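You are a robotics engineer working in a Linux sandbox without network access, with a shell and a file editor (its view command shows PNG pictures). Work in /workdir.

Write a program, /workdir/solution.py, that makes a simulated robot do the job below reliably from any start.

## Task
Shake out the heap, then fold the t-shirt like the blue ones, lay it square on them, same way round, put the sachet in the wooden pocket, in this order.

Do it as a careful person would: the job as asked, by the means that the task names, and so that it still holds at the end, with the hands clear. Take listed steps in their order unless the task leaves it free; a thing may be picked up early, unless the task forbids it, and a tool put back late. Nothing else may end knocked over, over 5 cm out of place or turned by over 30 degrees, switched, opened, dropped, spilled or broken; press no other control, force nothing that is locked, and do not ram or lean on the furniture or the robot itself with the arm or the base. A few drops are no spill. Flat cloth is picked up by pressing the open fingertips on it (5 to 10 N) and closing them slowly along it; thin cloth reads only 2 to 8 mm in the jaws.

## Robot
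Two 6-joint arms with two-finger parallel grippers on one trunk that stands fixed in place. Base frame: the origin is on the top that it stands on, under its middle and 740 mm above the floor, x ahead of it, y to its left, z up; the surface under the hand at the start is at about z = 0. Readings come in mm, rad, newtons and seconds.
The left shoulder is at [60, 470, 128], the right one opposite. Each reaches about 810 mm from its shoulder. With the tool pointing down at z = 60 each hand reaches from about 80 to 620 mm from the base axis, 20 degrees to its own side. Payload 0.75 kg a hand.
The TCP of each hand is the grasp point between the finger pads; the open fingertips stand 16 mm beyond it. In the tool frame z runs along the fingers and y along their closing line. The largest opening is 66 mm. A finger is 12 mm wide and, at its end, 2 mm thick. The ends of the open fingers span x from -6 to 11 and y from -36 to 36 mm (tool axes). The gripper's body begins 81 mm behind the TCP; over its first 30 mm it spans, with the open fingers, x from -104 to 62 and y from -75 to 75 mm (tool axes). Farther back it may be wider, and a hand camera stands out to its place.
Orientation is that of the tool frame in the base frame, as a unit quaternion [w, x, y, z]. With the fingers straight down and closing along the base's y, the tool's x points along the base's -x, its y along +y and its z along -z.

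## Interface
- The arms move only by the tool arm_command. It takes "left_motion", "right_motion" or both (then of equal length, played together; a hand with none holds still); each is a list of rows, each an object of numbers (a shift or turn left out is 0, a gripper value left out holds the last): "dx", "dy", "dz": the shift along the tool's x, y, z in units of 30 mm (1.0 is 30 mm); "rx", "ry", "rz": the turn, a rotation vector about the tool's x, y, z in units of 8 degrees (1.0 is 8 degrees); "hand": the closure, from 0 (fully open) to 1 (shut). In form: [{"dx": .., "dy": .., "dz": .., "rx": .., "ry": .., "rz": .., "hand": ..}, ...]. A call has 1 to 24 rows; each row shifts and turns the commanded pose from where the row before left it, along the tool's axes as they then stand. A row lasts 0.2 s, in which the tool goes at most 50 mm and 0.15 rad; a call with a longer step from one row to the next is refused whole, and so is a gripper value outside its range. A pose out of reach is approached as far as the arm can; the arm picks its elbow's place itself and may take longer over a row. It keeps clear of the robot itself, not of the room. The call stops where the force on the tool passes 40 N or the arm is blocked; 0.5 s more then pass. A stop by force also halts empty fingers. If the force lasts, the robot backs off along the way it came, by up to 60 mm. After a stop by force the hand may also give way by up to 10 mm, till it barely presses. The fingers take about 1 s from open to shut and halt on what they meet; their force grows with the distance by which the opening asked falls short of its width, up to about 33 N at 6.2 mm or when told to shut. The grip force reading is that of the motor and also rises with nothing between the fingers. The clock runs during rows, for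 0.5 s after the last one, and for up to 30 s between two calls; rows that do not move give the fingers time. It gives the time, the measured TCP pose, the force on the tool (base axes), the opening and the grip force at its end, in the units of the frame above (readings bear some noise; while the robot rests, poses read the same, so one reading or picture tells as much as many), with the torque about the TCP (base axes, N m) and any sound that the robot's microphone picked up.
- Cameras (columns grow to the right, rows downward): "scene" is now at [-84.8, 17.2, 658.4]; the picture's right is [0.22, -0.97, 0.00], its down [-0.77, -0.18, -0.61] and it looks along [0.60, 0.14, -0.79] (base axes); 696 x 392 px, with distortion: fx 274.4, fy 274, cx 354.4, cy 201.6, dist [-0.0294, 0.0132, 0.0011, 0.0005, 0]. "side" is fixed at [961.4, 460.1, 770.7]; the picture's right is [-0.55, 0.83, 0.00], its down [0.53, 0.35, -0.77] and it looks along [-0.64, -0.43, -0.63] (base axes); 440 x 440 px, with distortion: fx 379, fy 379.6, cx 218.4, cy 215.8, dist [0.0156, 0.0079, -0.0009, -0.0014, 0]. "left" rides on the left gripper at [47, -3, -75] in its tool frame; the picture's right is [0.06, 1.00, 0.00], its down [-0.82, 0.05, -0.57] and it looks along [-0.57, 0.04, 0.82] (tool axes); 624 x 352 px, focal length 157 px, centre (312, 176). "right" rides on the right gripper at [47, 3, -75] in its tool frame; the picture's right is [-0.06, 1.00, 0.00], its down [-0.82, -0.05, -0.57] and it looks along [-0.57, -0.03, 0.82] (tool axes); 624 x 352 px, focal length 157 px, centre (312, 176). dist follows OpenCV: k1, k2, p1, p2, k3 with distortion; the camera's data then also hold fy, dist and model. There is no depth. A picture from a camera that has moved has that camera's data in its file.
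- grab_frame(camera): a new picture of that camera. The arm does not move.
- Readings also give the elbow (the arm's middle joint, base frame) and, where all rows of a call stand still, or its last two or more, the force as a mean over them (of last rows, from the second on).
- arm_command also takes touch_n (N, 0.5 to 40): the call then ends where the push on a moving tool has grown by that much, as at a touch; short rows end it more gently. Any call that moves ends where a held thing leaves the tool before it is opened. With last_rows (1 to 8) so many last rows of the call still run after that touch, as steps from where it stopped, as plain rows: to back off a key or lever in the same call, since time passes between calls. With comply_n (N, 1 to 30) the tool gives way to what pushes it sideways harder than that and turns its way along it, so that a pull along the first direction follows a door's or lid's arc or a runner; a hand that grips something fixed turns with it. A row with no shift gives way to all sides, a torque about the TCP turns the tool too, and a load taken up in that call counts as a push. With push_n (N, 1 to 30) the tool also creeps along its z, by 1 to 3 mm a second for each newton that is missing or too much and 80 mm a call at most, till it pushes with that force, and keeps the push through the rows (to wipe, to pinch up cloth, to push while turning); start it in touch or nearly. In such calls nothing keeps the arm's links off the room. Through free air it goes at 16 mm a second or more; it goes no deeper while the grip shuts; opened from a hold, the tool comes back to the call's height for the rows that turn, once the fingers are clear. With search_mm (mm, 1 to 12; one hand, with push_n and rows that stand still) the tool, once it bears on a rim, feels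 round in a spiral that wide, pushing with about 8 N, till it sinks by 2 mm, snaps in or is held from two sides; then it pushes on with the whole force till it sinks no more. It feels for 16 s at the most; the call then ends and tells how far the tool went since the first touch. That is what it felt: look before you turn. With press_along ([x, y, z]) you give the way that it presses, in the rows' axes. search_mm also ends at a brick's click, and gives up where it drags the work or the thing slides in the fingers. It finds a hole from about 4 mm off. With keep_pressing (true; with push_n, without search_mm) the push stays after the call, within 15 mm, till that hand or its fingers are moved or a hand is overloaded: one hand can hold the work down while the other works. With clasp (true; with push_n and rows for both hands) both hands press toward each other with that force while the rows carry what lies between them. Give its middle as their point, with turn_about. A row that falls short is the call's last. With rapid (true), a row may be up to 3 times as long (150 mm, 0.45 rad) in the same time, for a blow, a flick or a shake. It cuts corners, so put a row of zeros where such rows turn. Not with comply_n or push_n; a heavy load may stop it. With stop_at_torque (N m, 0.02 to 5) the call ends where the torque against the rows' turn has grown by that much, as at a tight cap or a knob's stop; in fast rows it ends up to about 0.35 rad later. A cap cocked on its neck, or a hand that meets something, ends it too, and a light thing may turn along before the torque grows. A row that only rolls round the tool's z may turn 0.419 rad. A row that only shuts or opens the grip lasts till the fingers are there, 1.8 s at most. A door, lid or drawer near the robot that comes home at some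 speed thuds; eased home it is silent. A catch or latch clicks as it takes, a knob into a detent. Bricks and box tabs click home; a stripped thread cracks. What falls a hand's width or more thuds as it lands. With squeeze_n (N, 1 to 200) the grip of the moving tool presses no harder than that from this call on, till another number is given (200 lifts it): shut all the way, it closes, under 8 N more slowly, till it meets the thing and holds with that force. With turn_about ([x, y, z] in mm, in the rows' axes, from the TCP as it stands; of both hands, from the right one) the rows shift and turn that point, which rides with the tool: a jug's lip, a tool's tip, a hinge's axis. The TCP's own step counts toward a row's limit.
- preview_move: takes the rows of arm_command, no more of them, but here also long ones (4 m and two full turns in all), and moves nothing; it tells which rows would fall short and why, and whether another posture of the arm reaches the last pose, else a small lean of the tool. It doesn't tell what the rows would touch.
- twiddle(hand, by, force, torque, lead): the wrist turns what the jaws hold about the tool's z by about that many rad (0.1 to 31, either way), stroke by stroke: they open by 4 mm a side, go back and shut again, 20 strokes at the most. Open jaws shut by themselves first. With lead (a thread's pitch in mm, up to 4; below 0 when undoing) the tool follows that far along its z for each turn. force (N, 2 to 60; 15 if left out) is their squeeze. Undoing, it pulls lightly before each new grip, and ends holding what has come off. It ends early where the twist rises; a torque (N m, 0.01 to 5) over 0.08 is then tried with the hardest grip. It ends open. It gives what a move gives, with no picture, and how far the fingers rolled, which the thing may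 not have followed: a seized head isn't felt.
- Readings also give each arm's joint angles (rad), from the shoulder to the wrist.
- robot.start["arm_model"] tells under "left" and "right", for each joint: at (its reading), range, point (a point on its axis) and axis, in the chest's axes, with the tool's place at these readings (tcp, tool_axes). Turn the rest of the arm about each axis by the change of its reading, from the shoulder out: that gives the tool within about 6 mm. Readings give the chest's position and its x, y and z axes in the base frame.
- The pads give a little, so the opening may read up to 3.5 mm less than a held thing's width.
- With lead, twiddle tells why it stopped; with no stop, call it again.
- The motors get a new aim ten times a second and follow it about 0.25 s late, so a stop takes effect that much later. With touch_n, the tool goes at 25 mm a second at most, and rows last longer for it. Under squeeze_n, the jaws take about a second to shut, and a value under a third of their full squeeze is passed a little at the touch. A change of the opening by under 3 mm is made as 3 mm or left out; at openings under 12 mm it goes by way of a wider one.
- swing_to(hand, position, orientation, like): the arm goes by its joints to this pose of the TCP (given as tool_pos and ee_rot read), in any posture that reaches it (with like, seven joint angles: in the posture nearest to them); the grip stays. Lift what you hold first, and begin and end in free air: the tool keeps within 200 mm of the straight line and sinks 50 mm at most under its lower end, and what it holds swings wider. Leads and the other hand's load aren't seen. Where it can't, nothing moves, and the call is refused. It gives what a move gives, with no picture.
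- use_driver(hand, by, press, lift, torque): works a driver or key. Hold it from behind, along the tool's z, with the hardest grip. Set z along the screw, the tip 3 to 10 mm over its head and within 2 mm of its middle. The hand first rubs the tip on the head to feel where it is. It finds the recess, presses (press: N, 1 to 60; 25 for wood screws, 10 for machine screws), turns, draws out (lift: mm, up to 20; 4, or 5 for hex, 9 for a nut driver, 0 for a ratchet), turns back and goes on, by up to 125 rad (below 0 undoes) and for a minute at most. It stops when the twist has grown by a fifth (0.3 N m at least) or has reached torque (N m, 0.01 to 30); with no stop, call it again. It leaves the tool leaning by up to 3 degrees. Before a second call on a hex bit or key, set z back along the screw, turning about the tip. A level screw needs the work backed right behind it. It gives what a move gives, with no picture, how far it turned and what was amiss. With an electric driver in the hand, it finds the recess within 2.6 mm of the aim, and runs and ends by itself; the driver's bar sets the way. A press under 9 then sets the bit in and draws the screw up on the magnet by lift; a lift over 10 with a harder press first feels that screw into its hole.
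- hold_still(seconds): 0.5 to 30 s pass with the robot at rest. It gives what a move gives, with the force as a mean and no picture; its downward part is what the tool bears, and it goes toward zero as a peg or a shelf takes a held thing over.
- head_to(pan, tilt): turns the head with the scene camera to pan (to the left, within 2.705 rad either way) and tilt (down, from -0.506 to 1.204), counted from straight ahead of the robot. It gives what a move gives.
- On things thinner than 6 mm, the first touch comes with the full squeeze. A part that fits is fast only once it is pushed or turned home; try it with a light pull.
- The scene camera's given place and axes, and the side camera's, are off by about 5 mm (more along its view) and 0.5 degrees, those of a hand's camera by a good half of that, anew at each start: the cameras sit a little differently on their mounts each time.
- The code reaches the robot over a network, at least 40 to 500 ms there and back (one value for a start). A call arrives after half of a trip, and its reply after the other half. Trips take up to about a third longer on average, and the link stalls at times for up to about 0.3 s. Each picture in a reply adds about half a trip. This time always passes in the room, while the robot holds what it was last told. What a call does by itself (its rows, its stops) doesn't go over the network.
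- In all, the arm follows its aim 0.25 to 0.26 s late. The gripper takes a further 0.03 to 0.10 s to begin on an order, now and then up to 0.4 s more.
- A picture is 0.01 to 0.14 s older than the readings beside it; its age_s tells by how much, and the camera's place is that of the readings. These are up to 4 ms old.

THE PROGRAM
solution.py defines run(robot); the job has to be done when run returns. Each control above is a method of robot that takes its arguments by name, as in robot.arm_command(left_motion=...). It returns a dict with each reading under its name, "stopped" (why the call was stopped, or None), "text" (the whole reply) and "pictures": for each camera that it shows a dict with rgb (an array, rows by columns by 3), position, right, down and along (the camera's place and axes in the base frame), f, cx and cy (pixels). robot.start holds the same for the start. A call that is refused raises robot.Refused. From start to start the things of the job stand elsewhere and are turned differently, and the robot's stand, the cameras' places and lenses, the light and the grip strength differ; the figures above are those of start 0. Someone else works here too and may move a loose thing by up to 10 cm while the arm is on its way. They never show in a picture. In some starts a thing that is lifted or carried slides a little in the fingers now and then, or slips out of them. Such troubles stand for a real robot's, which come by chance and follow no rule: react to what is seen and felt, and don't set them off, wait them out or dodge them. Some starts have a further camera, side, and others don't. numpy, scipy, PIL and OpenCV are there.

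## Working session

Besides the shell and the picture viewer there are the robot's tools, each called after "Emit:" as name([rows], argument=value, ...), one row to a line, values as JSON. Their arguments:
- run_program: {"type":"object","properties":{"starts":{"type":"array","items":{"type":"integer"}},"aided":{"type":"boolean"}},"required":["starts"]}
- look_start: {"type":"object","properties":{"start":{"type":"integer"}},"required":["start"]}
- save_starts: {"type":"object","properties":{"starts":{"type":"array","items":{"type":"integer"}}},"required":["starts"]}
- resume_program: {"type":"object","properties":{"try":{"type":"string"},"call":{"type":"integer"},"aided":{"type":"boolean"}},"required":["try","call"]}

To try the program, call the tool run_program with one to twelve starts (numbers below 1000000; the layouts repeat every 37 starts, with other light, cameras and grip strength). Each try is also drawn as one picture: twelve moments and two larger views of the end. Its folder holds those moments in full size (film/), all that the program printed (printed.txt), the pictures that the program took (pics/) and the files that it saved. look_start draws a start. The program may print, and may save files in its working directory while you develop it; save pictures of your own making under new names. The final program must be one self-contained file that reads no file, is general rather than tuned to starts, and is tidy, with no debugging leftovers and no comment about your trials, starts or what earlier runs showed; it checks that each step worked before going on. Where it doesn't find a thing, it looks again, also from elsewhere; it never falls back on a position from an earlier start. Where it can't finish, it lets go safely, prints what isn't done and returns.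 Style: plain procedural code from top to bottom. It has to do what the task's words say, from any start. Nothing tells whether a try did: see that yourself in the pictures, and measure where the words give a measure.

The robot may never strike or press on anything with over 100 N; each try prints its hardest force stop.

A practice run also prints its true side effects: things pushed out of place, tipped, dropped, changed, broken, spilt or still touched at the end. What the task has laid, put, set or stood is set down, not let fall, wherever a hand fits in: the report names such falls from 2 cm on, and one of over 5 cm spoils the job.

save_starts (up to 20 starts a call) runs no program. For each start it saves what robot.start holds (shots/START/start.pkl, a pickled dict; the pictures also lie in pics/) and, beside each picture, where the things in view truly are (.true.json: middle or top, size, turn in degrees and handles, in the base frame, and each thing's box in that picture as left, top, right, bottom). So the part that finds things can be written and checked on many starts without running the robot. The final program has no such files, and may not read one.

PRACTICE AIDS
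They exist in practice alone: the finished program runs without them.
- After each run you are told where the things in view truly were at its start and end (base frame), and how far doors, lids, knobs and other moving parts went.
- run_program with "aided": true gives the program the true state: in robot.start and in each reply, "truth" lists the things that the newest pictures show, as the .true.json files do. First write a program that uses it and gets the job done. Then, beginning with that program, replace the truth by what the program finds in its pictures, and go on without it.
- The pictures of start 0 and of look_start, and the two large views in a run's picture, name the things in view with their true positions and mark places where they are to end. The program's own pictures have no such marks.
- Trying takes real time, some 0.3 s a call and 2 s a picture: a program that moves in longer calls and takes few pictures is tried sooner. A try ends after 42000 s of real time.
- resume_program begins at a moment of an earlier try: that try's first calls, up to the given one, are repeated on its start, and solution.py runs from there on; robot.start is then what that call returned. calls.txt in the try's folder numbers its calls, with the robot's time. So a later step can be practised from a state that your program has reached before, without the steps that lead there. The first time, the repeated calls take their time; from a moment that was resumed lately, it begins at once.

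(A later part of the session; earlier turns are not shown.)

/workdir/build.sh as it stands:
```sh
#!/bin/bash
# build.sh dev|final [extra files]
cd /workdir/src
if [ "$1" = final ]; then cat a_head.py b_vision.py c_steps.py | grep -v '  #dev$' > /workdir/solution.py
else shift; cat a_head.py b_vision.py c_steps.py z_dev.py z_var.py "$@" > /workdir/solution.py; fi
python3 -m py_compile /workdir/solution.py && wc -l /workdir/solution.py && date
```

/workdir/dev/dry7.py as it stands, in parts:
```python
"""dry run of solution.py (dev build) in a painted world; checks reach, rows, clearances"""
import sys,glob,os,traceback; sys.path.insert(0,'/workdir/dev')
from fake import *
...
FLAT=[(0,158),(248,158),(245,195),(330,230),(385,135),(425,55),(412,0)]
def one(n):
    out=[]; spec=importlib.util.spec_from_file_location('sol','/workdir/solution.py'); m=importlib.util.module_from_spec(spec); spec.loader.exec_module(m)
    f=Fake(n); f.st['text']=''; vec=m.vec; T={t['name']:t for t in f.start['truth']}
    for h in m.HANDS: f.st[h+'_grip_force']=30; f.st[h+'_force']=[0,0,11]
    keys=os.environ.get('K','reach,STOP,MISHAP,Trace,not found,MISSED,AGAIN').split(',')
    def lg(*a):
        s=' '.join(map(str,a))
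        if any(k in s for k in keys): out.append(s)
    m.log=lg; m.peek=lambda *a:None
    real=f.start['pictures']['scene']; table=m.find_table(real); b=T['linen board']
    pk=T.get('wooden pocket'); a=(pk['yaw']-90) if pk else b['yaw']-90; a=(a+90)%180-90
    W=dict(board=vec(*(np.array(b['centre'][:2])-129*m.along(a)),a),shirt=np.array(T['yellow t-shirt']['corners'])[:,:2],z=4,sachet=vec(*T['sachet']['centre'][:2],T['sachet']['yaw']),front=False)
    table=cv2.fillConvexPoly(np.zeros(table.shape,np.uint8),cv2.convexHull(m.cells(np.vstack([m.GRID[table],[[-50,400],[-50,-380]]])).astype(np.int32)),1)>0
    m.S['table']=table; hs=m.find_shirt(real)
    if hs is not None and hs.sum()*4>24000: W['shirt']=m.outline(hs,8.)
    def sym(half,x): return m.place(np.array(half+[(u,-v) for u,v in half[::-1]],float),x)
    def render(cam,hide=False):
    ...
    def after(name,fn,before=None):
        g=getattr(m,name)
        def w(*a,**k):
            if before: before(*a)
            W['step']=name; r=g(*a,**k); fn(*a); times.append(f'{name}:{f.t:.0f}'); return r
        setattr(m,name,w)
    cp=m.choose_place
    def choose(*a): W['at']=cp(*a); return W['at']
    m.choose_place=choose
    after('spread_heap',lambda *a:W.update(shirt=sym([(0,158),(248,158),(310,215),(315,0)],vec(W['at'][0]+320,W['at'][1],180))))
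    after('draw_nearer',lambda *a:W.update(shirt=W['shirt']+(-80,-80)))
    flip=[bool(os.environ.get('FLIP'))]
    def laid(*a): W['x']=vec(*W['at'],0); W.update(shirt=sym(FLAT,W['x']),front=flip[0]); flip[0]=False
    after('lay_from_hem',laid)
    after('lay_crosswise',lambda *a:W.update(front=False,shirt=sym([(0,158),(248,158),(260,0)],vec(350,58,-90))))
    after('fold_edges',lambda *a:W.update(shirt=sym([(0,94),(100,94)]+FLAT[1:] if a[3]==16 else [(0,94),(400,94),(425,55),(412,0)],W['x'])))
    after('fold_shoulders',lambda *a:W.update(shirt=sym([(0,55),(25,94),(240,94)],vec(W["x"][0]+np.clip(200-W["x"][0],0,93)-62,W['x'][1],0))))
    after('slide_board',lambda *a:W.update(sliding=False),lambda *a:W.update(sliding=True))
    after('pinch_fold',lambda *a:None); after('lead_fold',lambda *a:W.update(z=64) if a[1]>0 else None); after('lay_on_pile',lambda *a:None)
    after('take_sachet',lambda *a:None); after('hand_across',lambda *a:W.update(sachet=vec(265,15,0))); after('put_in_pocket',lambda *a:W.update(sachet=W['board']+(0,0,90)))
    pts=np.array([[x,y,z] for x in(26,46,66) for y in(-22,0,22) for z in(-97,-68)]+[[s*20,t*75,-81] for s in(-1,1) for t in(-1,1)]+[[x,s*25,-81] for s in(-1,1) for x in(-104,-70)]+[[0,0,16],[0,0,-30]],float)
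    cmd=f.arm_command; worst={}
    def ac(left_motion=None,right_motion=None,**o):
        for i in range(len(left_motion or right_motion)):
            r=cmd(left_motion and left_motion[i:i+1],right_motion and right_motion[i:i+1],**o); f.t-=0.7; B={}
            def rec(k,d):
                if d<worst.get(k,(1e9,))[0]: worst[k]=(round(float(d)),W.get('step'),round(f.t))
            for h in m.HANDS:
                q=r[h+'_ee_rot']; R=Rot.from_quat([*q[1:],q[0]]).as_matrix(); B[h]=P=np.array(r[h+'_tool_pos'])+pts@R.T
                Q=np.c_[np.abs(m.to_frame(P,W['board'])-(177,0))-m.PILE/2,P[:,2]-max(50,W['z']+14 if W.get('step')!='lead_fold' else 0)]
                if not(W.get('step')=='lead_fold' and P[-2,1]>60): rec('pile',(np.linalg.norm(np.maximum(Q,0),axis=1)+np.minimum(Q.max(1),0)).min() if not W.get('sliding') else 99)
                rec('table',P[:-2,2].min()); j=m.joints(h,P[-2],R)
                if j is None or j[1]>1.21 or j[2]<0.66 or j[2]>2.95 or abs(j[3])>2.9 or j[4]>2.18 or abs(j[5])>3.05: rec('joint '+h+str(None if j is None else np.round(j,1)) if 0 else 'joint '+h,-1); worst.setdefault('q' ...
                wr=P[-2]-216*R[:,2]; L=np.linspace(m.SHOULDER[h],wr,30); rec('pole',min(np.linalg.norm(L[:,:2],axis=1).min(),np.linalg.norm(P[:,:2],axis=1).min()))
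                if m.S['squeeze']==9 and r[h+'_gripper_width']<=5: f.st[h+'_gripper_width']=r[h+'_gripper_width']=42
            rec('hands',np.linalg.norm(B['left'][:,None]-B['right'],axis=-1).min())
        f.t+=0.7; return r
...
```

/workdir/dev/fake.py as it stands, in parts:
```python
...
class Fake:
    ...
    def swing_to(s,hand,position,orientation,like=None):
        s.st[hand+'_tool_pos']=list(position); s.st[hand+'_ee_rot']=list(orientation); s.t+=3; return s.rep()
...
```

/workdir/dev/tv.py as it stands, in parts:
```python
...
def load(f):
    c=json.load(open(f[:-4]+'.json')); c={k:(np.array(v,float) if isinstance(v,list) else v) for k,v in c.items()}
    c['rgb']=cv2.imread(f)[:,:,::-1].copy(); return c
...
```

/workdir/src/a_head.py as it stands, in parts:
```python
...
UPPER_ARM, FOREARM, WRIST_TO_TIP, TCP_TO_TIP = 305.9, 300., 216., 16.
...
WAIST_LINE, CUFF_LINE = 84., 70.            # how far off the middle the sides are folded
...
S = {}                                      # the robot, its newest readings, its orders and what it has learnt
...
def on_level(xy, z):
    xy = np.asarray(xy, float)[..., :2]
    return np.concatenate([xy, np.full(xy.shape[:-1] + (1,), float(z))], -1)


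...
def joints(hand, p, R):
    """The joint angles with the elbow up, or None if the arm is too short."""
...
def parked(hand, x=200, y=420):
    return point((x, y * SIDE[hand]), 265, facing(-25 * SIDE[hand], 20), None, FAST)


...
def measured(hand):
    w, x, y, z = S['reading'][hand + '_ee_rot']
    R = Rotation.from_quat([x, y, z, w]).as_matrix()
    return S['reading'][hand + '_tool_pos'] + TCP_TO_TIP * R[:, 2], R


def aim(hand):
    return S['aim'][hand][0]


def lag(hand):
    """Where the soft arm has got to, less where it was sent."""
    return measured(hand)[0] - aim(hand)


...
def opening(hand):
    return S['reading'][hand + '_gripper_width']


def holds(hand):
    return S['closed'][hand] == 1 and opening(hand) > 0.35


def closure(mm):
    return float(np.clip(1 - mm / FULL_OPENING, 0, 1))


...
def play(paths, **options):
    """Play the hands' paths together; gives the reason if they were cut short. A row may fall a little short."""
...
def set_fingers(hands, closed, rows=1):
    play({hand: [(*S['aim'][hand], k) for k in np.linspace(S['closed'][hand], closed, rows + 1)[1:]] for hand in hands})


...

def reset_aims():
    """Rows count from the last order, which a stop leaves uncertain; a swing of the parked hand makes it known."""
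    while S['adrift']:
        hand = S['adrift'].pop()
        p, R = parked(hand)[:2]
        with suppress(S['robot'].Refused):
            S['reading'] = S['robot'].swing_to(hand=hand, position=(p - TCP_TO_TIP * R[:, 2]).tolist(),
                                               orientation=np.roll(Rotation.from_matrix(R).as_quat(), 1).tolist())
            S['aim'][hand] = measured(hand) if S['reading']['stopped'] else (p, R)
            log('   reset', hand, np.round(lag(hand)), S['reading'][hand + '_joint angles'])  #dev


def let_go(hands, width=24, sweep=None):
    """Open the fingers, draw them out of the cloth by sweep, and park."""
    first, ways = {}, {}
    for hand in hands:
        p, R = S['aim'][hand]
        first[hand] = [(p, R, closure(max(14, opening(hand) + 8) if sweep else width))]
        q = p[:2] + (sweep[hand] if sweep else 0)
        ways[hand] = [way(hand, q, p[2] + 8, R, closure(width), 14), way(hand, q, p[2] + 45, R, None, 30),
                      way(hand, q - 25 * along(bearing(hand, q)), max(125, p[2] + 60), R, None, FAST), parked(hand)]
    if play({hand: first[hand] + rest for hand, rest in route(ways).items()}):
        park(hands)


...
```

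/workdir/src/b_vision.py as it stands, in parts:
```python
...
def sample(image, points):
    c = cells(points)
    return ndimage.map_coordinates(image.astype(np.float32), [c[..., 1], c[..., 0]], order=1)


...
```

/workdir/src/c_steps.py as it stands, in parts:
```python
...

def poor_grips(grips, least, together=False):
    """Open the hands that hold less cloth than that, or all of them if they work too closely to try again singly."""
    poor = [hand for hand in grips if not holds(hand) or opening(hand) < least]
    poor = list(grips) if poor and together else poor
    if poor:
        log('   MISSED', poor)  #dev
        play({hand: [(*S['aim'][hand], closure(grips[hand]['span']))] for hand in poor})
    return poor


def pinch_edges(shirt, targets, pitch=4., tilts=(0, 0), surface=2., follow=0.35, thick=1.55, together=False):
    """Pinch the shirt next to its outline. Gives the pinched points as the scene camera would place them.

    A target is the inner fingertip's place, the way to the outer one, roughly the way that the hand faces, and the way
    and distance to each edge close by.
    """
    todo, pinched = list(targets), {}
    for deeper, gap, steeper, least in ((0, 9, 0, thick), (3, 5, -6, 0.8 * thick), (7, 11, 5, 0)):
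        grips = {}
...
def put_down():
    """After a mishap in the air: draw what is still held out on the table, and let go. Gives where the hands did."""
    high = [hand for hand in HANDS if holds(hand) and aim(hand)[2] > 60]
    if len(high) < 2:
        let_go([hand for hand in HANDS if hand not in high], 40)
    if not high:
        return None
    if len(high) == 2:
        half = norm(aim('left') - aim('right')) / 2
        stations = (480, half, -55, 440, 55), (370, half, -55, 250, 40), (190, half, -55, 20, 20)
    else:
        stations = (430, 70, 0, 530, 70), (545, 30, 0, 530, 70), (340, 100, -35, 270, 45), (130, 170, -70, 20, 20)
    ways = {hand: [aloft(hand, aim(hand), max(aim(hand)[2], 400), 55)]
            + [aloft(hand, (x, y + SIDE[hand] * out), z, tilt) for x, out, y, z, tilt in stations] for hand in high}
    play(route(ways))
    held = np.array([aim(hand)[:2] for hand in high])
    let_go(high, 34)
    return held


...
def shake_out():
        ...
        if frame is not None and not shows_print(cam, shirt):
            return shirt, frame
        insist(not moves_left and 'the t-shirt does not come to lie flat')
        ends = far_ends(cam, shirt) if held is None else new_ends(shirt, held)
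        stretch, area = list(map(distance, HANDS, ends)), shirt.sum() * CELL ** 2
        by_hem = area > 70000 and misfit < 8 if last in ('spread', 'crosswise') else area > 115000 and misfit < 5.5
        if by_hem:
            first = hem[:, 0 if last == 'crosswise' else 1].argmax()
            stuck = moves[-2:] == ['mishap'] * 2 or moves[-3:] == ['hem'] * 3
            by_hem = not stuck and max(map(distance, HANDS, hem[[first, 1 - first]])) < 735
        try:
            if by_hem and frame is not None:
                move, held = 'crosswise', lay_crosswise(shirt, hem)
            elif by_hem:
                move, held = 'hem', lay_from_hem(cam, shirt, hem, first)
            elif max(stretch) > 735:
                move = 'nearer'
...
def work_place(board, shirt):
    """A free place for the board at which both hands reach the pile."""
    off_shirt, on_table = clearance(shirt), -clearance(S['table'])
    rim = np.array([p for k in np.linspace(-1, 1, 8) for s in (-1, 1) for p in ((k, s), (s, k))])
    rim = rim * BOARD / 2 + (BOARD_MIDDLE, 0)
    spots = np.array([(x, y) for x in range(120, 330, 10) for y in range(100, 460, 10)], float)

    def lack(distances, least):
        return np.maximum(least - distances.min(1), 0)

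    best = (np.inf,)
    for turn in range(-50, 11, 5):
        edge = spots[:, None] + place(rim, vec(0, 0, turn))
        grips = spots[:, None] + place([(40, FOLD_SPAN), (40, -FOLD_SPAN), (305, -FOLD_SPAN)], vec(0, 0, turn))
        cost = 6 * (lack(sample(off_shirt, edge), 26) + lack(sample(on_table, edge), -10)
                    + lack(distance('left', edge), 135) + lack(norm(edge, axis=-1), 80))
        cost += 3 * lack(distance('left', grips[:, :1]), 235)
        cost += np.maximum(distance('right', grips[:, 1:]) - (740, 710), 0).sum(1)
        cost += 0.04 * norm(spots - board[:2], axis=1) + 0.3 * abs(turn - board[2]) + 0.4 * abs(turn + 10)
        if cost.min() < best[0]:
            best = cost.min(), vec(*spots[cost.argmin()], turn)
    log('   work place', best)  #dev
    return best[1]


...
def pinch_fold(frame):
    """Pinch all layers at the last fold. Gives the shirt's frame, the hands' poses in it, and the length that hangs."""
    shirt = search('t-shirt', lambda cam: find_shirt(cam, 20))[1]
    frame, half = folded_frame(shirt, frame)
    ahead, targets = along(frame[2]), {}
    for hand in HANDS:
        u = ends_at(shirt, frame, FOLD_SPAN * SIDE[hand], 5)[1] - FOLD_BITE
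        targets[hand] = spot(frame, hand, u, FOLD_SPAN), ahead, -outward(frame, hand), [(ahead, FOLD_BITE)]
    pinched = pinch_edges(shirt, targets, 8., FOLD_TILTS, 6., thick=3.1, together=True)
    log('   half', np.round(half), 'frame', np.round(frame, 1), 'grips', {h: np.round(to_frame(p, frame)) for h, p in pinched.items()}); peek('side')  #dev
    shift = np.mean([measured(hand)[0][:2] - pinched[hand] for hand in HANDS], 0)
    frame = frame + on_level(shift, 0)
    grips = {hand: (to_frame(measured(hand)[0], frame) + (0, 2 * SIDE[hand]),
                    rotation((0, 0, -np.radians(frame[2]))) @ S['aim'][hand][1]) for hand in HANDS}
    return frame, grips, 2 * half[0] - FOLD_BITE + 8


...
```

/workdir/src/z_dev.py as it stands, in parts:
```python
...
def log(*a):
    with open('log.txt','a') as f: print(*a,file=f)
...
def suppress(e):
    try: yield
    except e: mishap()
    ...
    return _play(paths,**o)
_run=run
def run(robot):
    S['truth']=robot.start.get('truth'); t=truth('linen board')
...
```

```bash
cd /workdir; cat > dev/ed.py <<'E'
def sub(f,a,b,n=1):
    s=open(f).read(); assert s.count(a)>=1,(f,a); assert n!=1 or s.count(a)==1,(f,a,s.count(a)); open(f,'w').write(s.replace(a,b))
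def between(f,a,b,new):
    s=open(f).read(); i=s.index(a); j=s.index(b,i); open(f,'w').write(s[:i]+new+s[j:])
A,B,C,Z='/workdir/src/a_head.py','/workdir/src/b_vision.py','/workdir/src/c_steps.py','/workdir/src/z_dev.py'
E
cat > /tmp/e.py <<'E'
import sys; sys.path.insert(0,'/workdir/dev')
from ed import *
between(A,"def reset_aims():","def let_go",'''def reset_aims():
    """Rows count from the last order, which a stop leaves uncertain; a swing of the parked hand makes it known."""
    robot = S['robot']
    for hand in [hand for hand in S['adrift'] if aim(hand)[2] > 200]:
        p, R = parked(hand)[:2]
        with suppress(robot.Refused):
            S['reading'] = robot.swing_to(hand=hand, position=(p - TCP_TO_TIP * R[:, 2]).tolist(),
                                          orientation=np.roll(Rotation.from_matrix(R).as_quat(), 1).tolist(),
                                          like=list(map(float, robot.start[hand + '_joint angles'])))
            S['aim'][hand] = measured(hand) if S['reading']['stopped'] else (p, R)
            log('   reset', hand, np.round(lag(hand)), S['reading'][hand + '_joint angles'])  #dev
        S['adrift'].remove(hand)


''')
between(C,"def poor_grips(","def pinch_edges",'''def poor_grips(grips, least, together=False):
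    """Open the hands that hold less cloth than that, or all of them if they work too closely to try again singly."""
    poor = [hand for hand in grips if not holds(hand) or opening(hand) < least]
    paths = {}
    for hand in grips if poor and together else poor:
        p, R = on_level(aim(hand), measured(hand)[0][2] + 9), S['aim'][hand][1]
        paths[hand] = [(p, R, 1.), (p, R, 1.), (p, R, closure(grips[hand]['span']))]
    if paths:
        log('   MISSED', list(paths))  #dev
        play(paths)
    return list(paths)


''')
sub(C,"thick=3.1, together","thick=3.4, together")
sub(C,"stuck = moves[-2:] == ['mishap'] * 2 or moves[-3:] == ['hem'] * 3","stuck = moves[-2:] == ['mishap'] * 2 or (moves[-3:] == ['hem'] * 3 and frame is None)")
D='/workdir/dev/dry7.py'
sub(D,"def w(*a,**k):\n            if before: before(*a)\n            W['step']=name; r=g(*a,**k); fn(*a);","def w(*a,**k):\n            if before: before(*a)\n            W['step']=name; r=g(*a,**k); fn(*a);")
sub(D,"[(0,94),(100,94)]+FLAT[1:] if a[3]==16 else [(0,94),(400,94),(425,55),(412,0)]","[(0,m.WAIST_LINE+6),(100,m.WAIST_LINE+8)]+FLAT[1:] if a[3]==16 else [(0,m.WAIST_LINE+4),(210,(m.WAIST_LINE+2*m.CUFF_LINE)/3+11),(412,m.CUFF_LINE+4),(425,55),(412,0)]")
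sub(D,"sym([(0,55),(25,94),(240,94)],","sym([(0,55),(25,m.CUFF_LINE+12),(240,m.CUFF_LINE+17)],")
sub(D,"rec('hands',np.linalg.norm(B['left'][:,None]-B['right'],axis=-1).min())","rec('hands'+(':'+str(W.get('step')) if W.get('step') in('fold_edges','fold_shoulders','pinch_fold','lead_fold') else ''),np.linalg.norm(B['left'][:,None]-B['right'],axis=-1).min())")
sub(D,"[[x,s*25,-81] for s in(-1,1) for x in(-104,-70)]","[[x,s*25,-81] for s in(-1,0,1) for x in(-104,-70)]")
sub(D,"worst[k]=(round(float(d)),W.get('step'),round(f.t))","worst[k]=(round(float(d)),*([] if ':' in k else [W.get('step')]),round(f.t))")
sub(D,"m.log=lg;","exec(os.environ.get('X',''),m.__dict__); m.log=lg;")
E
python3 /tmp/e.py; ./build.sh dev; nproc; time python3 dev/dry7.py 0 3 12 26 28 30 34 35; mkdir -p /tmp/old; cp solution.py /tmp/new.py; cat src_025/{a_head,b_vision,c_steps,z_dev,z_var}.py > solution.py;  python3 dev/dry7.py 0 3 30 35; cp /tmp/new.py solution.py
```

```text
1544 /workdir/solution.py
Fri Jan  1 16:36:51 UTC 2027
2
== 0 t=212 ['put_in_pocket:212'] {'pile': (4, 'pinch_fold', 130), 'table': (19, 'pinch_fold', 130), 'pole': (43, 'fold_shoulders', 108), 'hands': (98, 'spread_heap', 11), 'hands:fold_edges': (67, 61), 'hands:fold_shoulders': (18, 99), 'hands:pinch_fold': (22, 125), 'hands:lead_fold': (34, 136)}
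== 3 t=209 ['put_in_pocket:208'] {'pile': (4, 'pinch_fold', 128), 'table': (19, 'pinch_fold', 129), 'pole': (42, 'fold_shoulders', 108), 'hands': (92, 'spread_heap', 11), 'hands:fold_edges': (67, 60), 'hands:fold_shoulders': (24, 98), 'hands:pinch_fold': (22, 124), 'hands:lead_fold': (34, 134)}
== 12 t=207 ['put_in_pocket:207'] {'pile': (6, 'pinch_fold', 127), 'table': (19, 'pinch_fold', 128), 'pole': (40, 'fold_shoulders', 108), 'hands': (84, 'spread_heap', 11), 'hands:fold_edges': (66, 60), 'hands:fold_shoulders': (23, 98), 'hands:pinch_fold': (22, 123), 'hands:lead_fold': (30, 132)}
== 26 t=211 ['put_in_pocket:210'] {'pile': (6, 'pinch_fold', 129), 'table': (16, 'fold_shoulders', 100), 'pole': (40, 'fold_shoulders', 108), 'hands': (99, 'spread_heap', 11), 'hands:fold_edges': (67, 60), 'hands:fold_shoulders': (33, 98), 'hands:pinch_fold': (22, 124), 'hands:lead_fold': (34, 130)}
== 28 t=226 ['put_in_pocket:225'] {'pile': (4, 'pinch_fold', 143), 'table': (19, 'pinch_fold', 143), 'pole': (42, 'fold_shoulders', 121), 'hands': (84, 'spread_heap', 24), 'hands:fold_edges': (67, 74), 'hands:fold_shoulders': (18, 112), 'hands:pinch_fold': (22, 138), 'hands:lead_fold': (32, 149)}
== 30 t=216 ['put_in_pocket:215'] {'pile': (6, 'pinch_fold', 130), 'table': (17, 'pinch_fold', 130), 'pole': (30, 'fold_shoulders', 108), 'hands': (113, 'spread_heap', 12), 'hands:fold_edges': (39, 82), 'hands:fold_shoulders': (15, 99), 'hands:pinch_fold': (22, 125), 'hands:lead_fold': (31, 131)}
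== 34 t=210 ['put_in_pocket:210'] {'pile': (4, 'spread_heap', 8), 'table': (16, 'fold_shoulders', 101), 'pole': (38, 'fold_shoulders', 109), 'hands': (92, 'spread_heap', 12), 'hands:fold_edges': (67, 61), 'hands:fold_shoulders': (38, 99), 'hands:pinch_fold': (22, 124), 'hands:lead_fold': (32, 130)}
== 35 t=210 ['put_in_pocket:209'] {'pile': (5, 'pinch_fold', 129), 'table': (18, 'pinch_fold', 129), 'pole': (50, 'fold_shoulders', 108), 'hands': (97, 'spread_heap', 11), 'hands:fold_edges': (67, 60), 'hands:fold_shoulders': (14, 98), 'hands:pinch_fold': (22, 124), 'hands:lead_fold': (32, 130)}
== 0 t=209 ['put_in_pocket:208'] {'pile': (12, 'spread_heap', 10), 'table': (25, 'pinch_fold', 129), 'pole': (28, 'fold_shoulders', 108), 'hands': (98, 'spread_heap', 11), 'hands:fold_edges': (71, 61), 'hands:fold_shoulders': (25, 98), 'hands:pinch_fold': (22, 125), 'hands:lead_fold': (26, 159)}
== 3 t=207 ['put_in_pocket:206'] {'pile': (16, 'pinch_fold', 128), 'table': (25, 'pinch_fold', 128), 'pole': (25, 'fold_shoulders', 107), 'hands': (92, 'spread_heap', 11), 'hands:fold_edges': (71, 60), 'hands:fold_shoulders': (25, 98), 'hands:pinch_fold': (22, 125), 'hands:lead_fold': (26, 159)}
== 30 t=214 ['put_in_pocket:213'] {'pile': (14, 'pinch_fold', 130), 'table': (24, 'pinch_fold', 130), 'pole': (19, 'fold_shoulders', 107), 'hands': (113, 'spread_heap', 11), 'hands:fold_edges': (54, 82), 'hands:fold_shoulders': (12, 98), 'hands:pinch_fold': (22, 125), 'hands:lead_fold': (26, 133)}
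== 35 t=207 ['put_in_pocket:207'] {'pile': (14, 'pinch_fold', 128), 'table': (25, 'pinch_fold', 129), 'pole': (38, 'fold_shoulders', 107), 'hands': (97, 'spread_heap', 11), 'hands:fold_edges': (71, 60), 'hands:fold_shoulders': (9, 98), 'hands:pinch_fold': (22, 125), 'hands:lead_fold': (25, 159)}
real	0m45.999s
user	1m21.273s
sys	0m8.315s
```

```bash
cd /workdir; cat > /tmp/e.py <<'E'
import sys; sys.path.insert(0,'/workdir/dev')
from ed import *
sub(C,"lack(sample(off_shirt, edge), 26)","lack(sample(off_shirt, edge), 35)")
sub(Z,"_run=run\n",'''DROP=None; FLIP=0
_shake,_sp,_lc,_ls=shake,shows_print,lay_crosswise,lies_square
def shake(n):
    S['shakes']=S.get('shakes',0)+1
    if DROP and S['shakes']==DROP[0]: set_fingers([DROP[1]],0.6); log('forced drop'); raise RuntimeError('dropped')
    _shake(n)
def shows_print(cam,shirt): return True if FLIP and not S.get('flipped') else _sp(cam,shirt)
def lay_crosswise(*a): S['flipped']=1; return _lc(*a)
def lies_square(pile):
    r=_ls(pile)
    if DROP or FLIP: S['cap']=0
    return r
_run=run
''')
D='/workdir/dev/dry7.py'
sub(D,"    flip=[bool","""    def cone():
        if 'tip' in W: W['shirt']=np.array([W['tip'],(450,90),(545,30),(450,-70)],float); del W['tip']
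    after('put_down',cone,lambda:W.update(tip=(130,100 if m.holds('left') else -240)) if m.holds('left')!=m.holds('right') else None)
    flip=[bool""")
E
python3 /tmp/e.py; cat > src/z_var.py <<'E'
CAP=320
VAR={3:dict(WAIST_LINE=80.,CUFF_LINE=66.),4:dict(WAIST_LINE=80.,CUFF_LINE=66.),5:dict(WAIST_LINE=88.,CUFF_LINE=66.),6:dict(WAIST_LINE=88.,CUFF_LINE=66.),
     7:dict(DROP=(2,'right')),8:dict(DROP=(1,'left')),9:dict(DROP=(2,'left')),10:dict(FLIP=1)}
E
./build.sh dev; K=reach,STOP,MISHAP,Trace,MISSED,shake N=12 python3 dev/dry7.py 3 5 7 8 9 10 30 28
```

```text
1558 /workdir/solution.py
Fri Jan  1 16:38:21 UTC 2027
== 3 t=209 ['put_in_pocket:208'] {'pile': (6, 'pinch_fold', 128), 'table': (19, 'pinch_fold', 129), 'pole': (39, 'fold_shoulders', 108), 'hands': (92, 'spread_heap', 11), 'hands:fold_edges': (59, 60), 'hands:fold_shoulders': (14, 99), 'hands:pinch_fold': (22, 124), 'hands:lead_fold': (34, 135)}
    == 2.9 shake out [None] hem 9.1 area 32284.0 print False
    == 25.1 shake out [None, 'spread'] hem 0.8 area 105280.0 print False
    == 48.4 shake out [None, 'spread', 'hem'] hem 0.7 area 143468.0 print False
== 5 t=211 ['put_in_pocket:211'] {'pile': (5, 'pinch_fold', 130), 'table': (19, 'pinch_fold', 130), 'pole': (41, 'fold_shoulders', 108), 'hands': (86, 'spread_heap', 12), 'hands:fold_edges': (75, 60), 'hands:fold_shoulders': (21, 99), 'hands:pinch_fold': (21, 125), 'hands:lead_fold': (32, 136)}
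    == 2.9 shake out [None] hem 10.0 area 32016.0 print False
    == 25.5 shake out [None, 'spread'] hem 0.7 area 104888.0 print False
    == 48.8 shake out [None, 'spread', 'hem'] hem 0.8 area 143312.0 print False
== 7 t=211 ['lay_on_pile:210'] {'pile': (11, 'pinch_fold', 178), 'table': (19, 'pinch_fold', 178), 'pole': (42, 'fold_shoulders', 156), 'hands': (95, 'spread_heap', 11), 'joint left': (-1, 'put_down', 43), 'q': None, 'hands:fold_edges': (67, 109), 'hands:fold_shoulders': (18, 147), 'hands:pinch_fold': (21, 173), 'hands:lead_fold': (30, 179)}
    == 2.9 shake out [None] hem 19.4 area 30944.0 print False
    == 25.3 shake out [None, 'spread'] hem 0.7 area 105628.0 print False
       MISHAP RuntimeError: dropped
       no reach left [[545.  30. 530.]]
       unreachable? left [545.  30. 530.] None
    == 51.3 shake out [None, 'spread', 'put down'] hem 7.7 area 35068.0 print False
    == 73.7 shake out [None, 'spread', 'put down', 'spread'] hem 0.7 area 105628.0 print False
    == 97.0 shake out [None, 'spread', 'put down', 'spread', 'hem'] hem 0.8 area 143968.0 print False
    Traceback (most recent call last):
  File "/workdir/solution.py", line 1553, in run
    try: _run(robot); log('end',S['reading']['time_s'])
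         ~~~~^^^^^^^
  File "/workdir/solution.py", line 1490, in run
    return_board()
    ~~~~~~~~~~~~^^
  File "/workdir/solution.py", line 1382, in return_board
    bring_board(S['home'], 14)
    ~~~~~~~~~~~^^^^^^^^^^^^^^^
  File "/workdir/solution.py", line 1302, in bring_board
    slide_board(board, goal, within, attempt > 0)
    ~~~~~~~~~~~^^^^^^^^^^^^^^^^^^^^^^^^^^^^^^^^^^
  File "/workdir/dev/dry7.py", line 52, in w
    W['step']=name; r=g(*a,**k); fn(*a); times.append(f'{name}:{f.t:.0f}'); return r
                      ~^^^^^^^^
  File "/workdir/solution.py", line 1267, in slide_board
    go({'left': [way('left', p, 150, R, closure(50), FAST), way('left', p, 52, R)]})
    ~~^^^^^^^^^^^^^^^^^^^^^^^^^^^^^^^^^^^^^^^^^^^^^^^^^^^^^^^^^^^^^^^^^^^^^^^^^^^^^^
  File "/workdir/solution.py", line 299, in go
    insist(play(route(ways, pace, spin)))
           ~~~~^^^^^^^^^^^^^^^^^^^^^^^^^
  File "/workdir/solution.py", line 1534, in play
    if S['reading']['time_s']>S.get('cap',CAP): raise TimeUp
                                                ^^^^^^^^^^^^
sol.TimeUp

== 8 t=191 ['lay_on_pile:190'] {'pile': (11, 'pinch_fold', 157), 'table': (19, 'pinch_fold', 157), 'pole': (42, 'fold_shoulders', 135), 'hands': (113, 'spread_heap', 10), 'joint right': (-1, 'put_down', 21), 'q': None, 'hands:fold_edges': (67, 87), 'hands:fold_shoulders': (18, 126), 'hands:pinch_fold': (22, 152), 'hands:lead_fold': (30, 158)}
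    == 2.9 shake out [None] hem 18.5 area 31360.0 print False
       MISHAP RuntimeError: dropped
       no reach right [[545. -30. 530.]]
       unreachable? right [545. -30. 530.] None
    == 29.9 shake out [None, 'put down'] hem inf area 35364.0 print False
    == 52.1 shake out [None, 'put down', 'spread'] hem 0.8 area 105596.0 print False
    == 75.4 shake out [None, 'put down', 'spread', 'hem'] hem 0.8 area 144016.0 print False
    Traceback (most recent call last):
  File "/workdir/solution.py", line 1553, in run
    try: _run(robot); log('end',S['reading']['time_s'])
         ~~~~^^^^^^^
  File "/workdir/solution.py", line 1490, in run
    return_board()
    ~~~~~~~~~~~~^^
  File "/workdir/solution.py", line 1382, in return_board
    bring_board(S['home'], 14)
    ~~~~~~~~~~~^^^^^^^^^^^^^^^
  File "/workdir/solution.py", line 1302, in bring_board
    slide_board(board, goal, within, attempt > 0)
    ~~~~~~~~~~~^^^^^^^^^^^^^^^^^^^^^^^^^^^^^^^^^^
  File "/workdir/dev/dry7.py", line 52, in w
    W['step']=name; r=g(*a,**k); fn(*a); times.append(f'{name}:{f.t:.0f}'); return r
                      ~^^^^^^^^
  File "/workdir/solution.py", line 1267, in slide_board
    go({'left': [way('left', p, 150, R, closure(50), FAST), way('left', p, 52, R)]})
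    ~~^^^^^^^^^^^^^^^^^^^^^^^^^^^^^^^^^^^^^^^^^^^^^^^^^^^^^^^^^^^^^^^^^^^^^^^^^^^^^^
  File "/workdir/solution.py", line 299, in go
    insist(play(route(ways, pace, spin)))
           ~~~~^^^^^^^^^^^^^^^^^^^^^^^^^
  File "/workdir/solution.py", line 1534, in play
    if S['reading']['time_s']>S.get('cap',CAP): raise TimeUp
                                                ^^^^^^^^^^^^
sol.TimeUp

== 9 t=212 ['lay_on_pile:212'] {'pile': (7, 'pinch_fold', 178), 'table': (16, 'spread_heap', 9), 'pole': (49, 'fold_shoulders', 158), 'hands': (111, 'spread_heap', 12), 'joint right': (-1, 'put_down', 44), 'q': None, 'hands:fold_edges': (67, 110), 'hands:fold_shoulders': (14, 148), 'hands:pinch_fold': (21, 174), 'hands:lead_fold': (30, 180)}
    == 3.1 shake out [None] hem 8.9 area 32436.0 print False
    == 26.1 shake out [None, 'spread'] hem 0.7 area 105144.0 print False
       MISHAP RuntimeError: dropped
       no reach right [[545. -30. 530.]]
       unreachable? right [545. -30. 530.] None
    == 52.7 shake out [None, 'spread', 'put down'] hem inf area 35288.0 print False
    == 74.9 shake out [None, 'spread', 'put down', 'spread'] hem 0.7 area 105144.0 print False
    == 98.0 shake out [None, 'spread', 'put down', 'spread', 'hem'] hem 0.9 area 143980.0 print False
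    Traceback (most recent call last):
  File "/workdir/solution.py", line 1553, in run
    try: _run(robot); log('end',S['reading']['time_s'])
         ~~~~^^^^^^^
  File "/workdir/solution.py", line 1490, in run
    return_board()
    ~~~~~~~~~~~~^^
  File "/workdir/solution.py", line 1382, in return_board
    bring_board(S['home'], 14)
    ~~~~~~~~~~~^^^^^^^^^^^^^^^
  File "/workdir/solution.py", line 1302, in bring_board
    slide_board(board, goal, within, attempt > 0)
    ~~~~~~~~~~~^^^^^^^^^^^^^^^^^^^^^^^^^^^^^^^^^^
  File "/workdir/dev/dry7.py", line 52, in w
    W['step']=name; r=g(*a,**k); fn(*a); times.append(f'{name}:{f.t:.0f}'); return r
                      ~^^^^^^^^
  File "/workdir/solution.py", line 1267, in slide_board
    go({'left': [way('left', p, 150, R, closure(50), FAST), way('left', p, 52, R)]})
    ~~^^^^^^^^^^^^^^^^^^^^^^^^^^^^^^^^^^^^^^^^^^^^^^^^^^^^^^^^^^^^^^^^^^^^^^^^^^^^^^
  File "/workdir/solution.py", line 299, in go
    insist(play(route(ways, pace, spin)))
           ~~~~^^^^^^^^^^^^^^^^^^^^^^^^^
  File "/workdir/solution.py", line 1534, in play
    if S['reading']['time_s']>S.get('cap',CAP): raise TimeUp
                                                ^^^^^^^^^^^^
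sol.TimeUp

== 10 t=206 ['lay_on_pile:205'] {'pile': (11, 'pinch_fold', 172), 'table': (19, 'pinch_fold', 172), 'pole': (42, 'fold_shoulders', 150), 'hands': (96, 'spread_heap', 12), 'hands:fold_edges': (66, 103), 'hands:fold_shoulders': (18, 141), 'hands:pinch_fold': (22, 167), 'hands:lead_fold': (32, 173)}
    == 2.9 shake out [None] hem 9.2 area 32784.0 print True
    == 25.7 shake out [None, 'spread'] hem 0.7 area 105680.0 print True
    == 49.0 shake out [None, 'spread', 'hem'] hem 0.7 area 143964.0 print True
    == 67.5 shake out [None, 'spread', 'hem', 'crosswise'] hem 0.8 area 82956.0 print False
    == 91.0 shake out [None, 'spread', 'hem', 'crosswise', 'hem'] hem 0.7 area 143964.0 print False
    Traceback (most recent call last):
  File "/workdir/solution.py", line 1553, in run
    try: _run(robot); log('end',S['reading']['time_s'])
         ~~~~^^^^^^^
  File "/workdir/solution.py", line 1490, in run
    return_board()
    ~~~~~~~~~~~~^^
  File "/workdir/solution.py", line 1382, in return_board
    bring_board(S['home'], 14)
    ~~~~~~~~~~~^^^^^^^^^^^^^^^
  File "/workdir/solution.py", line 1302, in bring_board
    slide_board(board, goal, within, attempt > 0)
    ~~~~~~~~~~~^^^^^^^^^^^^^^^^^^^^^^^^^^^^^^^^^^
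  File "/workdir/dev/dry7.py", line 52, in w
    W['step']=name; r=g(*a,**k); fn(*a); times.append(f'{name}:{f.t:.0f}'); return r
                      ~^^^^^^^^
  File "/workdir/solution.py", line 1267, in slide_board
    go({'left': [way('left', p, 150, R, closure(50), FAST), way('left', p, 52, R)]})
    ~~^^^^^^^^^^^^^^^^^^^^^^^^^^^^^^^^^^^^^^^^^^^^^^^^^^^^^^^^^^^^^^^^^^^^^^^^^^^^^^
  File "/workdir/solution.py", line 299, in go
    insist(play(route(ways, pace, spin)))
           ~~~~^^^^^^^^^^^^^^^^^^^^^^^^^
  File "/workdir/solution.py", line 1534, in play
    if S['reading']['time_s']>S.get('cap',CAP): raise TimeUp
                                                ^^^^^^^^^^^^
sol.TimeUp

== 30 t=214 ['put_in_pocket:214'] {'pile': (9, 'pinch_fold', 129), 'table': (17, 'pinch_fold', 129), 'pole': (30, 'fold_shoulders', 108), 'hands': (113, 'spread_heap', 12), 'hands:fold_edges': (39, 82), 'hands:fold_shoulders': (15, 99), 'hands:pinch_fold': (22, 125), 'hands:lead_fold': (31, 130), 'joint right': (-1, 'lead_fold', 135), 'q': [1.26, 0.48, 1.29, 3.01, 0.1, -2.72]}
    == 3.1 shake out [None] hem 13.8 area 32284.0 print False
    == 25.3 shake out [None, 'spread'] hem 0.8 area 104964.0 print False
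    == 48.6 shake out [None, 'spread', 'hem'] hem 0.7 area 143348.0 print False
== 28 t=227 ['put_in_pocket:226'] {'pile': (9, 'pinch_fold', 142), 'table': (19, 'pinch_fold', 144), 'pole': (42, 'fold_shoulders', 121), 'hands': (84, 'spread_heap', 24), 'hands:fold_edges': (67, 74), 'hands:fold_shoulders': (18, 112), 'hands:pinch_fold': (22, 139), 'hands:lead_fold': (32, 145)}
    == 3.1 shake out [None] hem 11.0 area 32188.0 print False
    == 16.3 shake out [None, 'nearer'] hem 11.2 area 32052.0 print False
    == 38.5 shake out [None, 'nearer', 'spread'] hem 0.5 area 105112.0 print False
    == 61.8 shake out [None, 'nearer', 'spread', 'hem'] hem 0.7 area 143384.0 print False
```

```bash
cd /workdir; cat > /tmp/e.py <<'E'
import sys; sys.path.insert(0,'/workdir/dev')
from ed import *
sub(C,"(430, 70, 0, 530, 70), (545, 30, 0, 530, 70), (340, 100, -35, 270, 45)","(430, 70, 0, 510, 70), (520, 35, 0, 510, 70), (325, 100, -35, 265, 45)")
D='/workdir/dev/dry7.py'
sub(D,"if any(k in s for k in keys): out.append(s)","if any(k in s for k in keys) and 'TimeUp' not in s: out.append(s)")
sub(D,"            rec('hands'+","            if os.environ.get('Q') and W.get('step')==os.environ['Q']: out.append(' '.join(f\"{np.round(B[h][-2])} {np.round(m.joints(h,B[h][-2],m.measured(h)[1]),2) if m.joints(h,B[h][-2],m.measured(h)[1]) is not None else None}\" for h in m.HANDS))\n            rec('hands'+")
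E
python3 /tmp/e.py; ./build.sh dev; python3 - <<'E'
import pickle
s=pickle.load(open('/workdir/shots/0/start.pkl','rb'))
print([ (j['range']) for j in s['arm_model']['right']['joints']] if 'joints' in s['arm_model']['right'] else s['arm_model']['right'])
E
python3 dev/dry7.py 7 8; Q=lead_fold N=60 python3 dev/dry7.py 30
```

```text
1558 /workdir/solution.py
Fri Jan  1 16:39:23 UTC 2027
{'at': [0.9149, 0.34924, 0.0, 1.065, -0.00052, 1.73887, 0.91246], 'range': [[-3.05433, 3.05433], [-1.81514, 1.22173], [0.0, 0.0], [0.03491, 3.10669], [-3.05433, 3.05433], [-1.8326, 2.19911], [-3.05433, 3.05433]], 'point': [[60.0, -470.0, -48.0], [60.0, -470.0, 0.0], [60.0, -470.0, 0.0], [156.7, -344.3, 261.6], [277.2, -187.7, 292.8], [337.4, -109.5, 308.4], [336.7, -110.4, 203.6]], 'axis': [[0.0, 0.0, 1.0], [-0.7925, 0.6098, 0.0], [0.0, 0.0, 0.0], [-0.7925, 0.6098, 0.0], [0.6024, 0.7828, 0.156], [-0.7925, 0.6099, -0.0005], [-0.0066, -0.0094, -0.9999]], 'slides': [False, False, False, False, False, False, False], 'tcp': [336.2, -111.3, 108.6], 'tool_axes': [[-1.0, -0.0015, 0.0058], [-0.0015, 1.0, -0.0094], [-0.0058, -0.0094, -0.9999]]}
== 7 t=209 ['lay_on_pile:209'] {'pile': (11, 'pinch_fold', 176), 'table': (19, 'pinch_fold', 176), 'pole': (42, 'fold_shoulders', 155), 'hands': (95, 'spread_heap', 11), 'hands:fold_edges': (67, 107), 'hands:fold_shoulders': (18, 146), 'hands:pinch_fold': (21, 171), 'hands:lead_fold': (30, 177)}
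       MISHAP RuntimeError: dropped
== 8 t=189 ['lay_on_pile:189'] {'pile': (11, 'pinch_fold', 156), 'table': (19, 'pinch_fold', 156), 'pole': (42, 'fold_shoulders', 134), 'hands': (113, 'spread_heap', 10), 'hands:fold_edges': (67, 86), 'hands:fold_shoulders': (18, 124), 'hands:pinch_fold': (22, 151), 'hands:lead_fold': (30, 157)}
       MISHAP RuntimeError: dropped
== 30 t=214 ['put_in_pocket:214'] {'pile': (9, 'pinch_fold', 129), 'table': (17, 'pinch_fold', 129), 'pole': (30, 'fold_shoulders', 108), 'hands': (113, 'spread_heap', 12), 'hands:fold_edges': (39, 82), 'hands:fold_shoulders': (15, 99), 'hands:pinch_fold': (22, 125), 'hands:lead_fold': (31, 130), 'joint right': (-1, 'lead_fold', 135), 'q': [1.26, 0.48, 1.29, 3.01, 0.1, -2.72]}
    [333.  94.  19.] [-0.79  0.4   1.73 -0.44  0.9   1.02] [331.  -4.  20.] [ 0.82  0.5   1.75  1.1   0.66 -1.52]
    [331.  95.  35.] [-0.79  0.37  1.72 -0.43  0.93  1.  ] [329.  -5.  35.] [ 0.83  0.47  1.75  1.06  0.67 -1.47]
    [324.  95.  53.] [-0.8   0.33  1.72 -0.41  0.97  0.96] [322.  -5.  53.] [ 0.84  0.42  1.76  1.02  0.68 -1.41]
    [317.  95.  72.] [-0.81  0.29  1.72 -0.4   1.01  0.93] [315.  -5.  72.] [ 0.85  0.37  1.76  0.98  0.7  -1.34]
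    [310.  95.  90.] [-0.82  0.25  1.71 -0.39  1.05  0.9 ] [308.  -5.  90.] [ 0.86  0.33  1.76  0.94  0.71 -1.28]
    [296.  95. 110.] [-0.85  0.2   1.71 -0.38  1.08  0.85] [294.  -5. 110.] [ 0.89  0.27  1.77  0.89  0.72 -1.2 ]
    [283.  95. 130.] [-0.87  0.15  1.71 -0.36  1.12  0.8 ] [281.  -5. 130.] [ 0.91  0.22  1.78  0.84  0.74 -1.13]
    [270.  95. 150.] [-0.9   0.11  1.7  -0.35  1.16  0.76] [268.  -5. 150.] [ 0.94  0.17  1.77  0.8   0.75 -1.05]
    [255.  95. 170.] [-0.93  0.06  1.68 -0.34  1.21  0.7 ] [253.  -5. 170.] [ 0.97  0.12  1.77  0.74  0.77 -0.96]
    [240.  95. 191.] [-0.97  0.03  1.66 -0.32  1.25  0.65] [238.  -5. 191.] [ 1.01  0.08  1.76  0.69  0.79 -0.87]
    [225.  95. 211.] [-1.   -0.01  1.63 -0.31  1.3   0.6 ] [223.  -5. 211.] [ 1.04  0.04  1.74  0.64  0.82 -0.79]
    [220.  95. 236.] [-1.01 -0.02  1.56 -0.3   1.37  0.56] [218.  -5. 236.] [ 1.05  0.02  1.68  0.59  0.88 -0.71]
    [215.  95. 261.] [-1.02 -0.02  1.48 -0.3   1.45  0.52] [213.  -5. 261.] [ 1.07  0.    1.61  0.55  0.94 -0.64]
    [210.  95. 286.] [-1.04 -0.02  1.39 -0.29  1.53  0.49] [208.  -5. 286.] [ 1.08 -0.01  1.54  0.52  1.   -0.58]
    [225. 121. 286.] [-0.96 -0.06  1.45 -0.31  1.54  0.56] [216.  20. 286.] [ 1.09  0.08  1.43  0.5   1.02 -0.56]
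    [240. 147. 286.] [-0.88 -0.1   1.49 -0.33  1.56  0.64] [224.  46. 286.] [ 1.1   0.18  1.31  0.49  1.04 -0.53]
    [255. 172. 285.] [-0.79 -0.13  1.52 -0.34  1.59  0.73] [233.  71. 285.] [ 1.11  0.27  1.17  0.47  1.07 -0.5 ]
    [270. 198. 285.] [-0.69 -0.15  1.55 -0.35  1.62  0.81] [241.  96. 285.] [ 1.12  0.38  1.    0.45  1.12 -0.46]
    [285. 224. 285.] [-0.6  -0.16  1.56 -0.37  1.65  0.9 ] [250. 121. 285.] [ 1.12  0.52  0.79  0.43  1.19 -0.42]
    [300. 249. 284.] [-0.5  -0.16  1.56 -0.37  1.68  0.99] [258. 147. 284.] [ 1.13  0.72  0.43  0.41  1.33 -0.34]
    [315. 275. 284.] [-0.4  -0.16  1.55 -0.38  1.72  1.08] [266. 172. 284.] None
    [330. 301. 284.] [-0.31 -0.14  1.54 -0.38  1.75  1.17] [275. 197. 284.] None
    [345. 326. 284.] [-0.22 -0.11  1.51 -0.38  1.79  1.25] [283. 223. 284.] None
    [360. 352. 283.] [-0.13 -0.08  1.47 -0.38  1.82  1.33] [292. 248. 283.] None
    [375. 378. 283.] [-0.05 -0.04  1.43 -0.37  1.85  1.41] [300. 273. 283.] None
    [382. 372. 266.] [-0.15  0.13  1.27 -0.25  2.02  2.01] [308. 274. 266.] [ 1.31  0.92  0.74 -2.36  0.31  2.75]
    [388. 367. 249.] [-0.16  0.15  1.3  -0.25  1.97  2.01] [316. 274. 249.] [ 1.29  0.94  0.74 -2.46  0.32  2.85]
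    [401. 356. 238.] [-0.18  0.2   1.27 -0.25  1.95  2.  ] [331. 269. 238.] [ 1.27  0.95  0.77 -2.58  0.33  2.98]
    [414. 346. 227.] [-0.2   0.25  1.24 -0.26  1.93  1.98] [346. 264. 227.] [ 1.24  0.96  0.79 -2.69  0.34  3.09]
    [427. 335. 216.] [-0.22  0.3   1.2  -0.26  1.91  1.97] [361. 259. 216.] [ 1.21  0.97  0.8  -2.79  0.36 -3.1 ]
    [442. 322. 199.] [-0.24  0.37  1.15 -0.27  1.89  1.95] [376. 246. 199.] [ 1.18  0.96  0.88 -2.92  0.41 -2.96]
    [457. 309. 183.] [-0.26  0.44  1.1  -0.27  1.87  1.94] [392. 234. 183.] [ 1.15  0.96  0.94 -3.02  0.47 -2.86]
    [473. 297. 166.] [-0.27  0.52  1.03 -0.27  1.86  1.92] [407. 221. 166.] [ 1.11  0.97  0.99 -3.1   0.52 -2.79]
    [485. 287. 151.] [-0.28  0.58  0.97 -0.28  1.85  1.91] [419. 211. 151.] [ 1.08  0.98  1.02  3.13  0.56 -2.74]
    [496. 277. 136.] [-0.3   0.65  0.91 -0.28  1.84  1.9 ] [430. 201. 136.] [ 1.06  1.    1.04  3.08  0.6  -2.69]
    [508. 267. 120.] [-0.31  0.72  0.83 -0.28  1.84  1.89] [442. 192. 120.] [ 1.03  1.02  1.05  3.04  0.63 -2.66]
    [520. 258. 105.] [-0.32  0.8   0.73 -0.29  1.86  1.87] [454. 182. 105.] [ 1.    1.04  1.06  3.    0.67 -2.62]
    [528. 251.  97.] [-0.32  0.87  0.63 -0.29  1.89  1.86] [462. 175.  97.] [ 0.98  1.06  1.06  2.97  0.69 -2.6 ]
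    [537. 244.  88.] [-0.33  0.95  0.5  -0.3   1.93  1.84] [471. 168.  88.] [ 0.96  1.07  1.06  2.94  0.71 -2.58]
    [545. 237.  80.] None [479. 161.  80.] [ 0.94  1.09  1.06  2.92  0.72 -2.56]
    [550. 233.  74.] None [484. 157.  74.] [ 0.93  1.1   1.06  2.9   0.73 -2.55]
    [554. 229.  68.] None [489. 153.  68.] [ 0.92  1.11  1.05  2.89  0.74 -2.54]
    [543. 238.  80.] [-0.33  0.76  0.87 -0.3   1.59  1.94] [477. 163.  80.] [0.98 0.99 0.7  0.06 0.5  0.12]
    [531. 248.  93.] [-0.32  0.69  0.97 -0.3   1.58  1.96] [466. 172.  93.] [1.01 1.   0.65 0.01 0.54 0.17]
    [520. 258. 105.] [-0.31  0.62  1.04 -0.3   1.57  1.97] [454. 182. 105.] [ 1.03  1.01  0.59 -0.02  0.6   0.22]
    [508. 267. 120.] [-0.3   0.55  1.11 -0.3   1.58  1.98] [442. 192. 120.] [ 1.06  1.04  0.48 -0.06  0.67  0.26]
    [496. 277. 136.] [-0.28  0.49  1.16 -0.29  1.59  1.99] [430. 201. 136.] [ 1.08  1.13  0.24 -0.08  0.82  0.28]
    [485. 287. 151.] [-0.27  0.43  1.2  -0.29  1.61  2.  ] [419. 211. 151.] None
    [473. 297. 166.] [-0.26  0.37  1.24 -0.29  1.63  2.01] [407. 221. 166.] None
    [457. 309. 183.] [-0.24  0.31  1.29 -0.29  1.65  2.02] [392. 234. 183.] None
    [442. 322. 199.] [-0.22  0.24  1.33 -0.29  1.68  2.03] [376. 246. 199.] None
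    [427. 335. 216.] [-0.2   0.18  1.36 -0.29  1.72  2.04] [361. 259. 216.] None
    [415. 345. 238.] [-0.18  0.13  1.35 -0.29  1.78  2.04] [347. 261. 238.] None
    [404. 354. 261.] [-0.16  0.1   1.32 -0.29  1.85  2.04] [332. 263. 261.] None
    [392. 364. 283.] [-0.14  0.07  1.28 -0.29  1.92  2.04] [318. 265. 283.] None
    [380. 373. 283.] [-0.15  0.14  1.21 -0.26  2.08  1.99] [304. 269. 283.] [ 1.31  0.86  0.74 -1.98  0.25  2.33]
    [367. 382. 283.] [-0.13  0.09  1.27 -0.25  2.07  2.02] [290. 272. 283.] [ 1.34  0.86  0.74 -1.94  0.27  2.3 ]
    [374. 377. 266.] [-0.14  0.1   1.31 -0.25  2.02  2.02] [299. 273. 266.] [ 1.32  0.87  0.75 -1.91  0.24  2.29]
    [380. 372. 249.] [-0.15  0.12  1.35 -0.25  1.96  2.02] [307. 273. 249.] [ 1.31  0.9   0.76 -2.07  0.24  2.46]
    [393. 361. 238.] [-0.17  0.17  1.32 -0.25  1.94  2.01] [322. 270. 238.] [ 1.28  0.91  0.77 -2.21  0.23  2.61]
```

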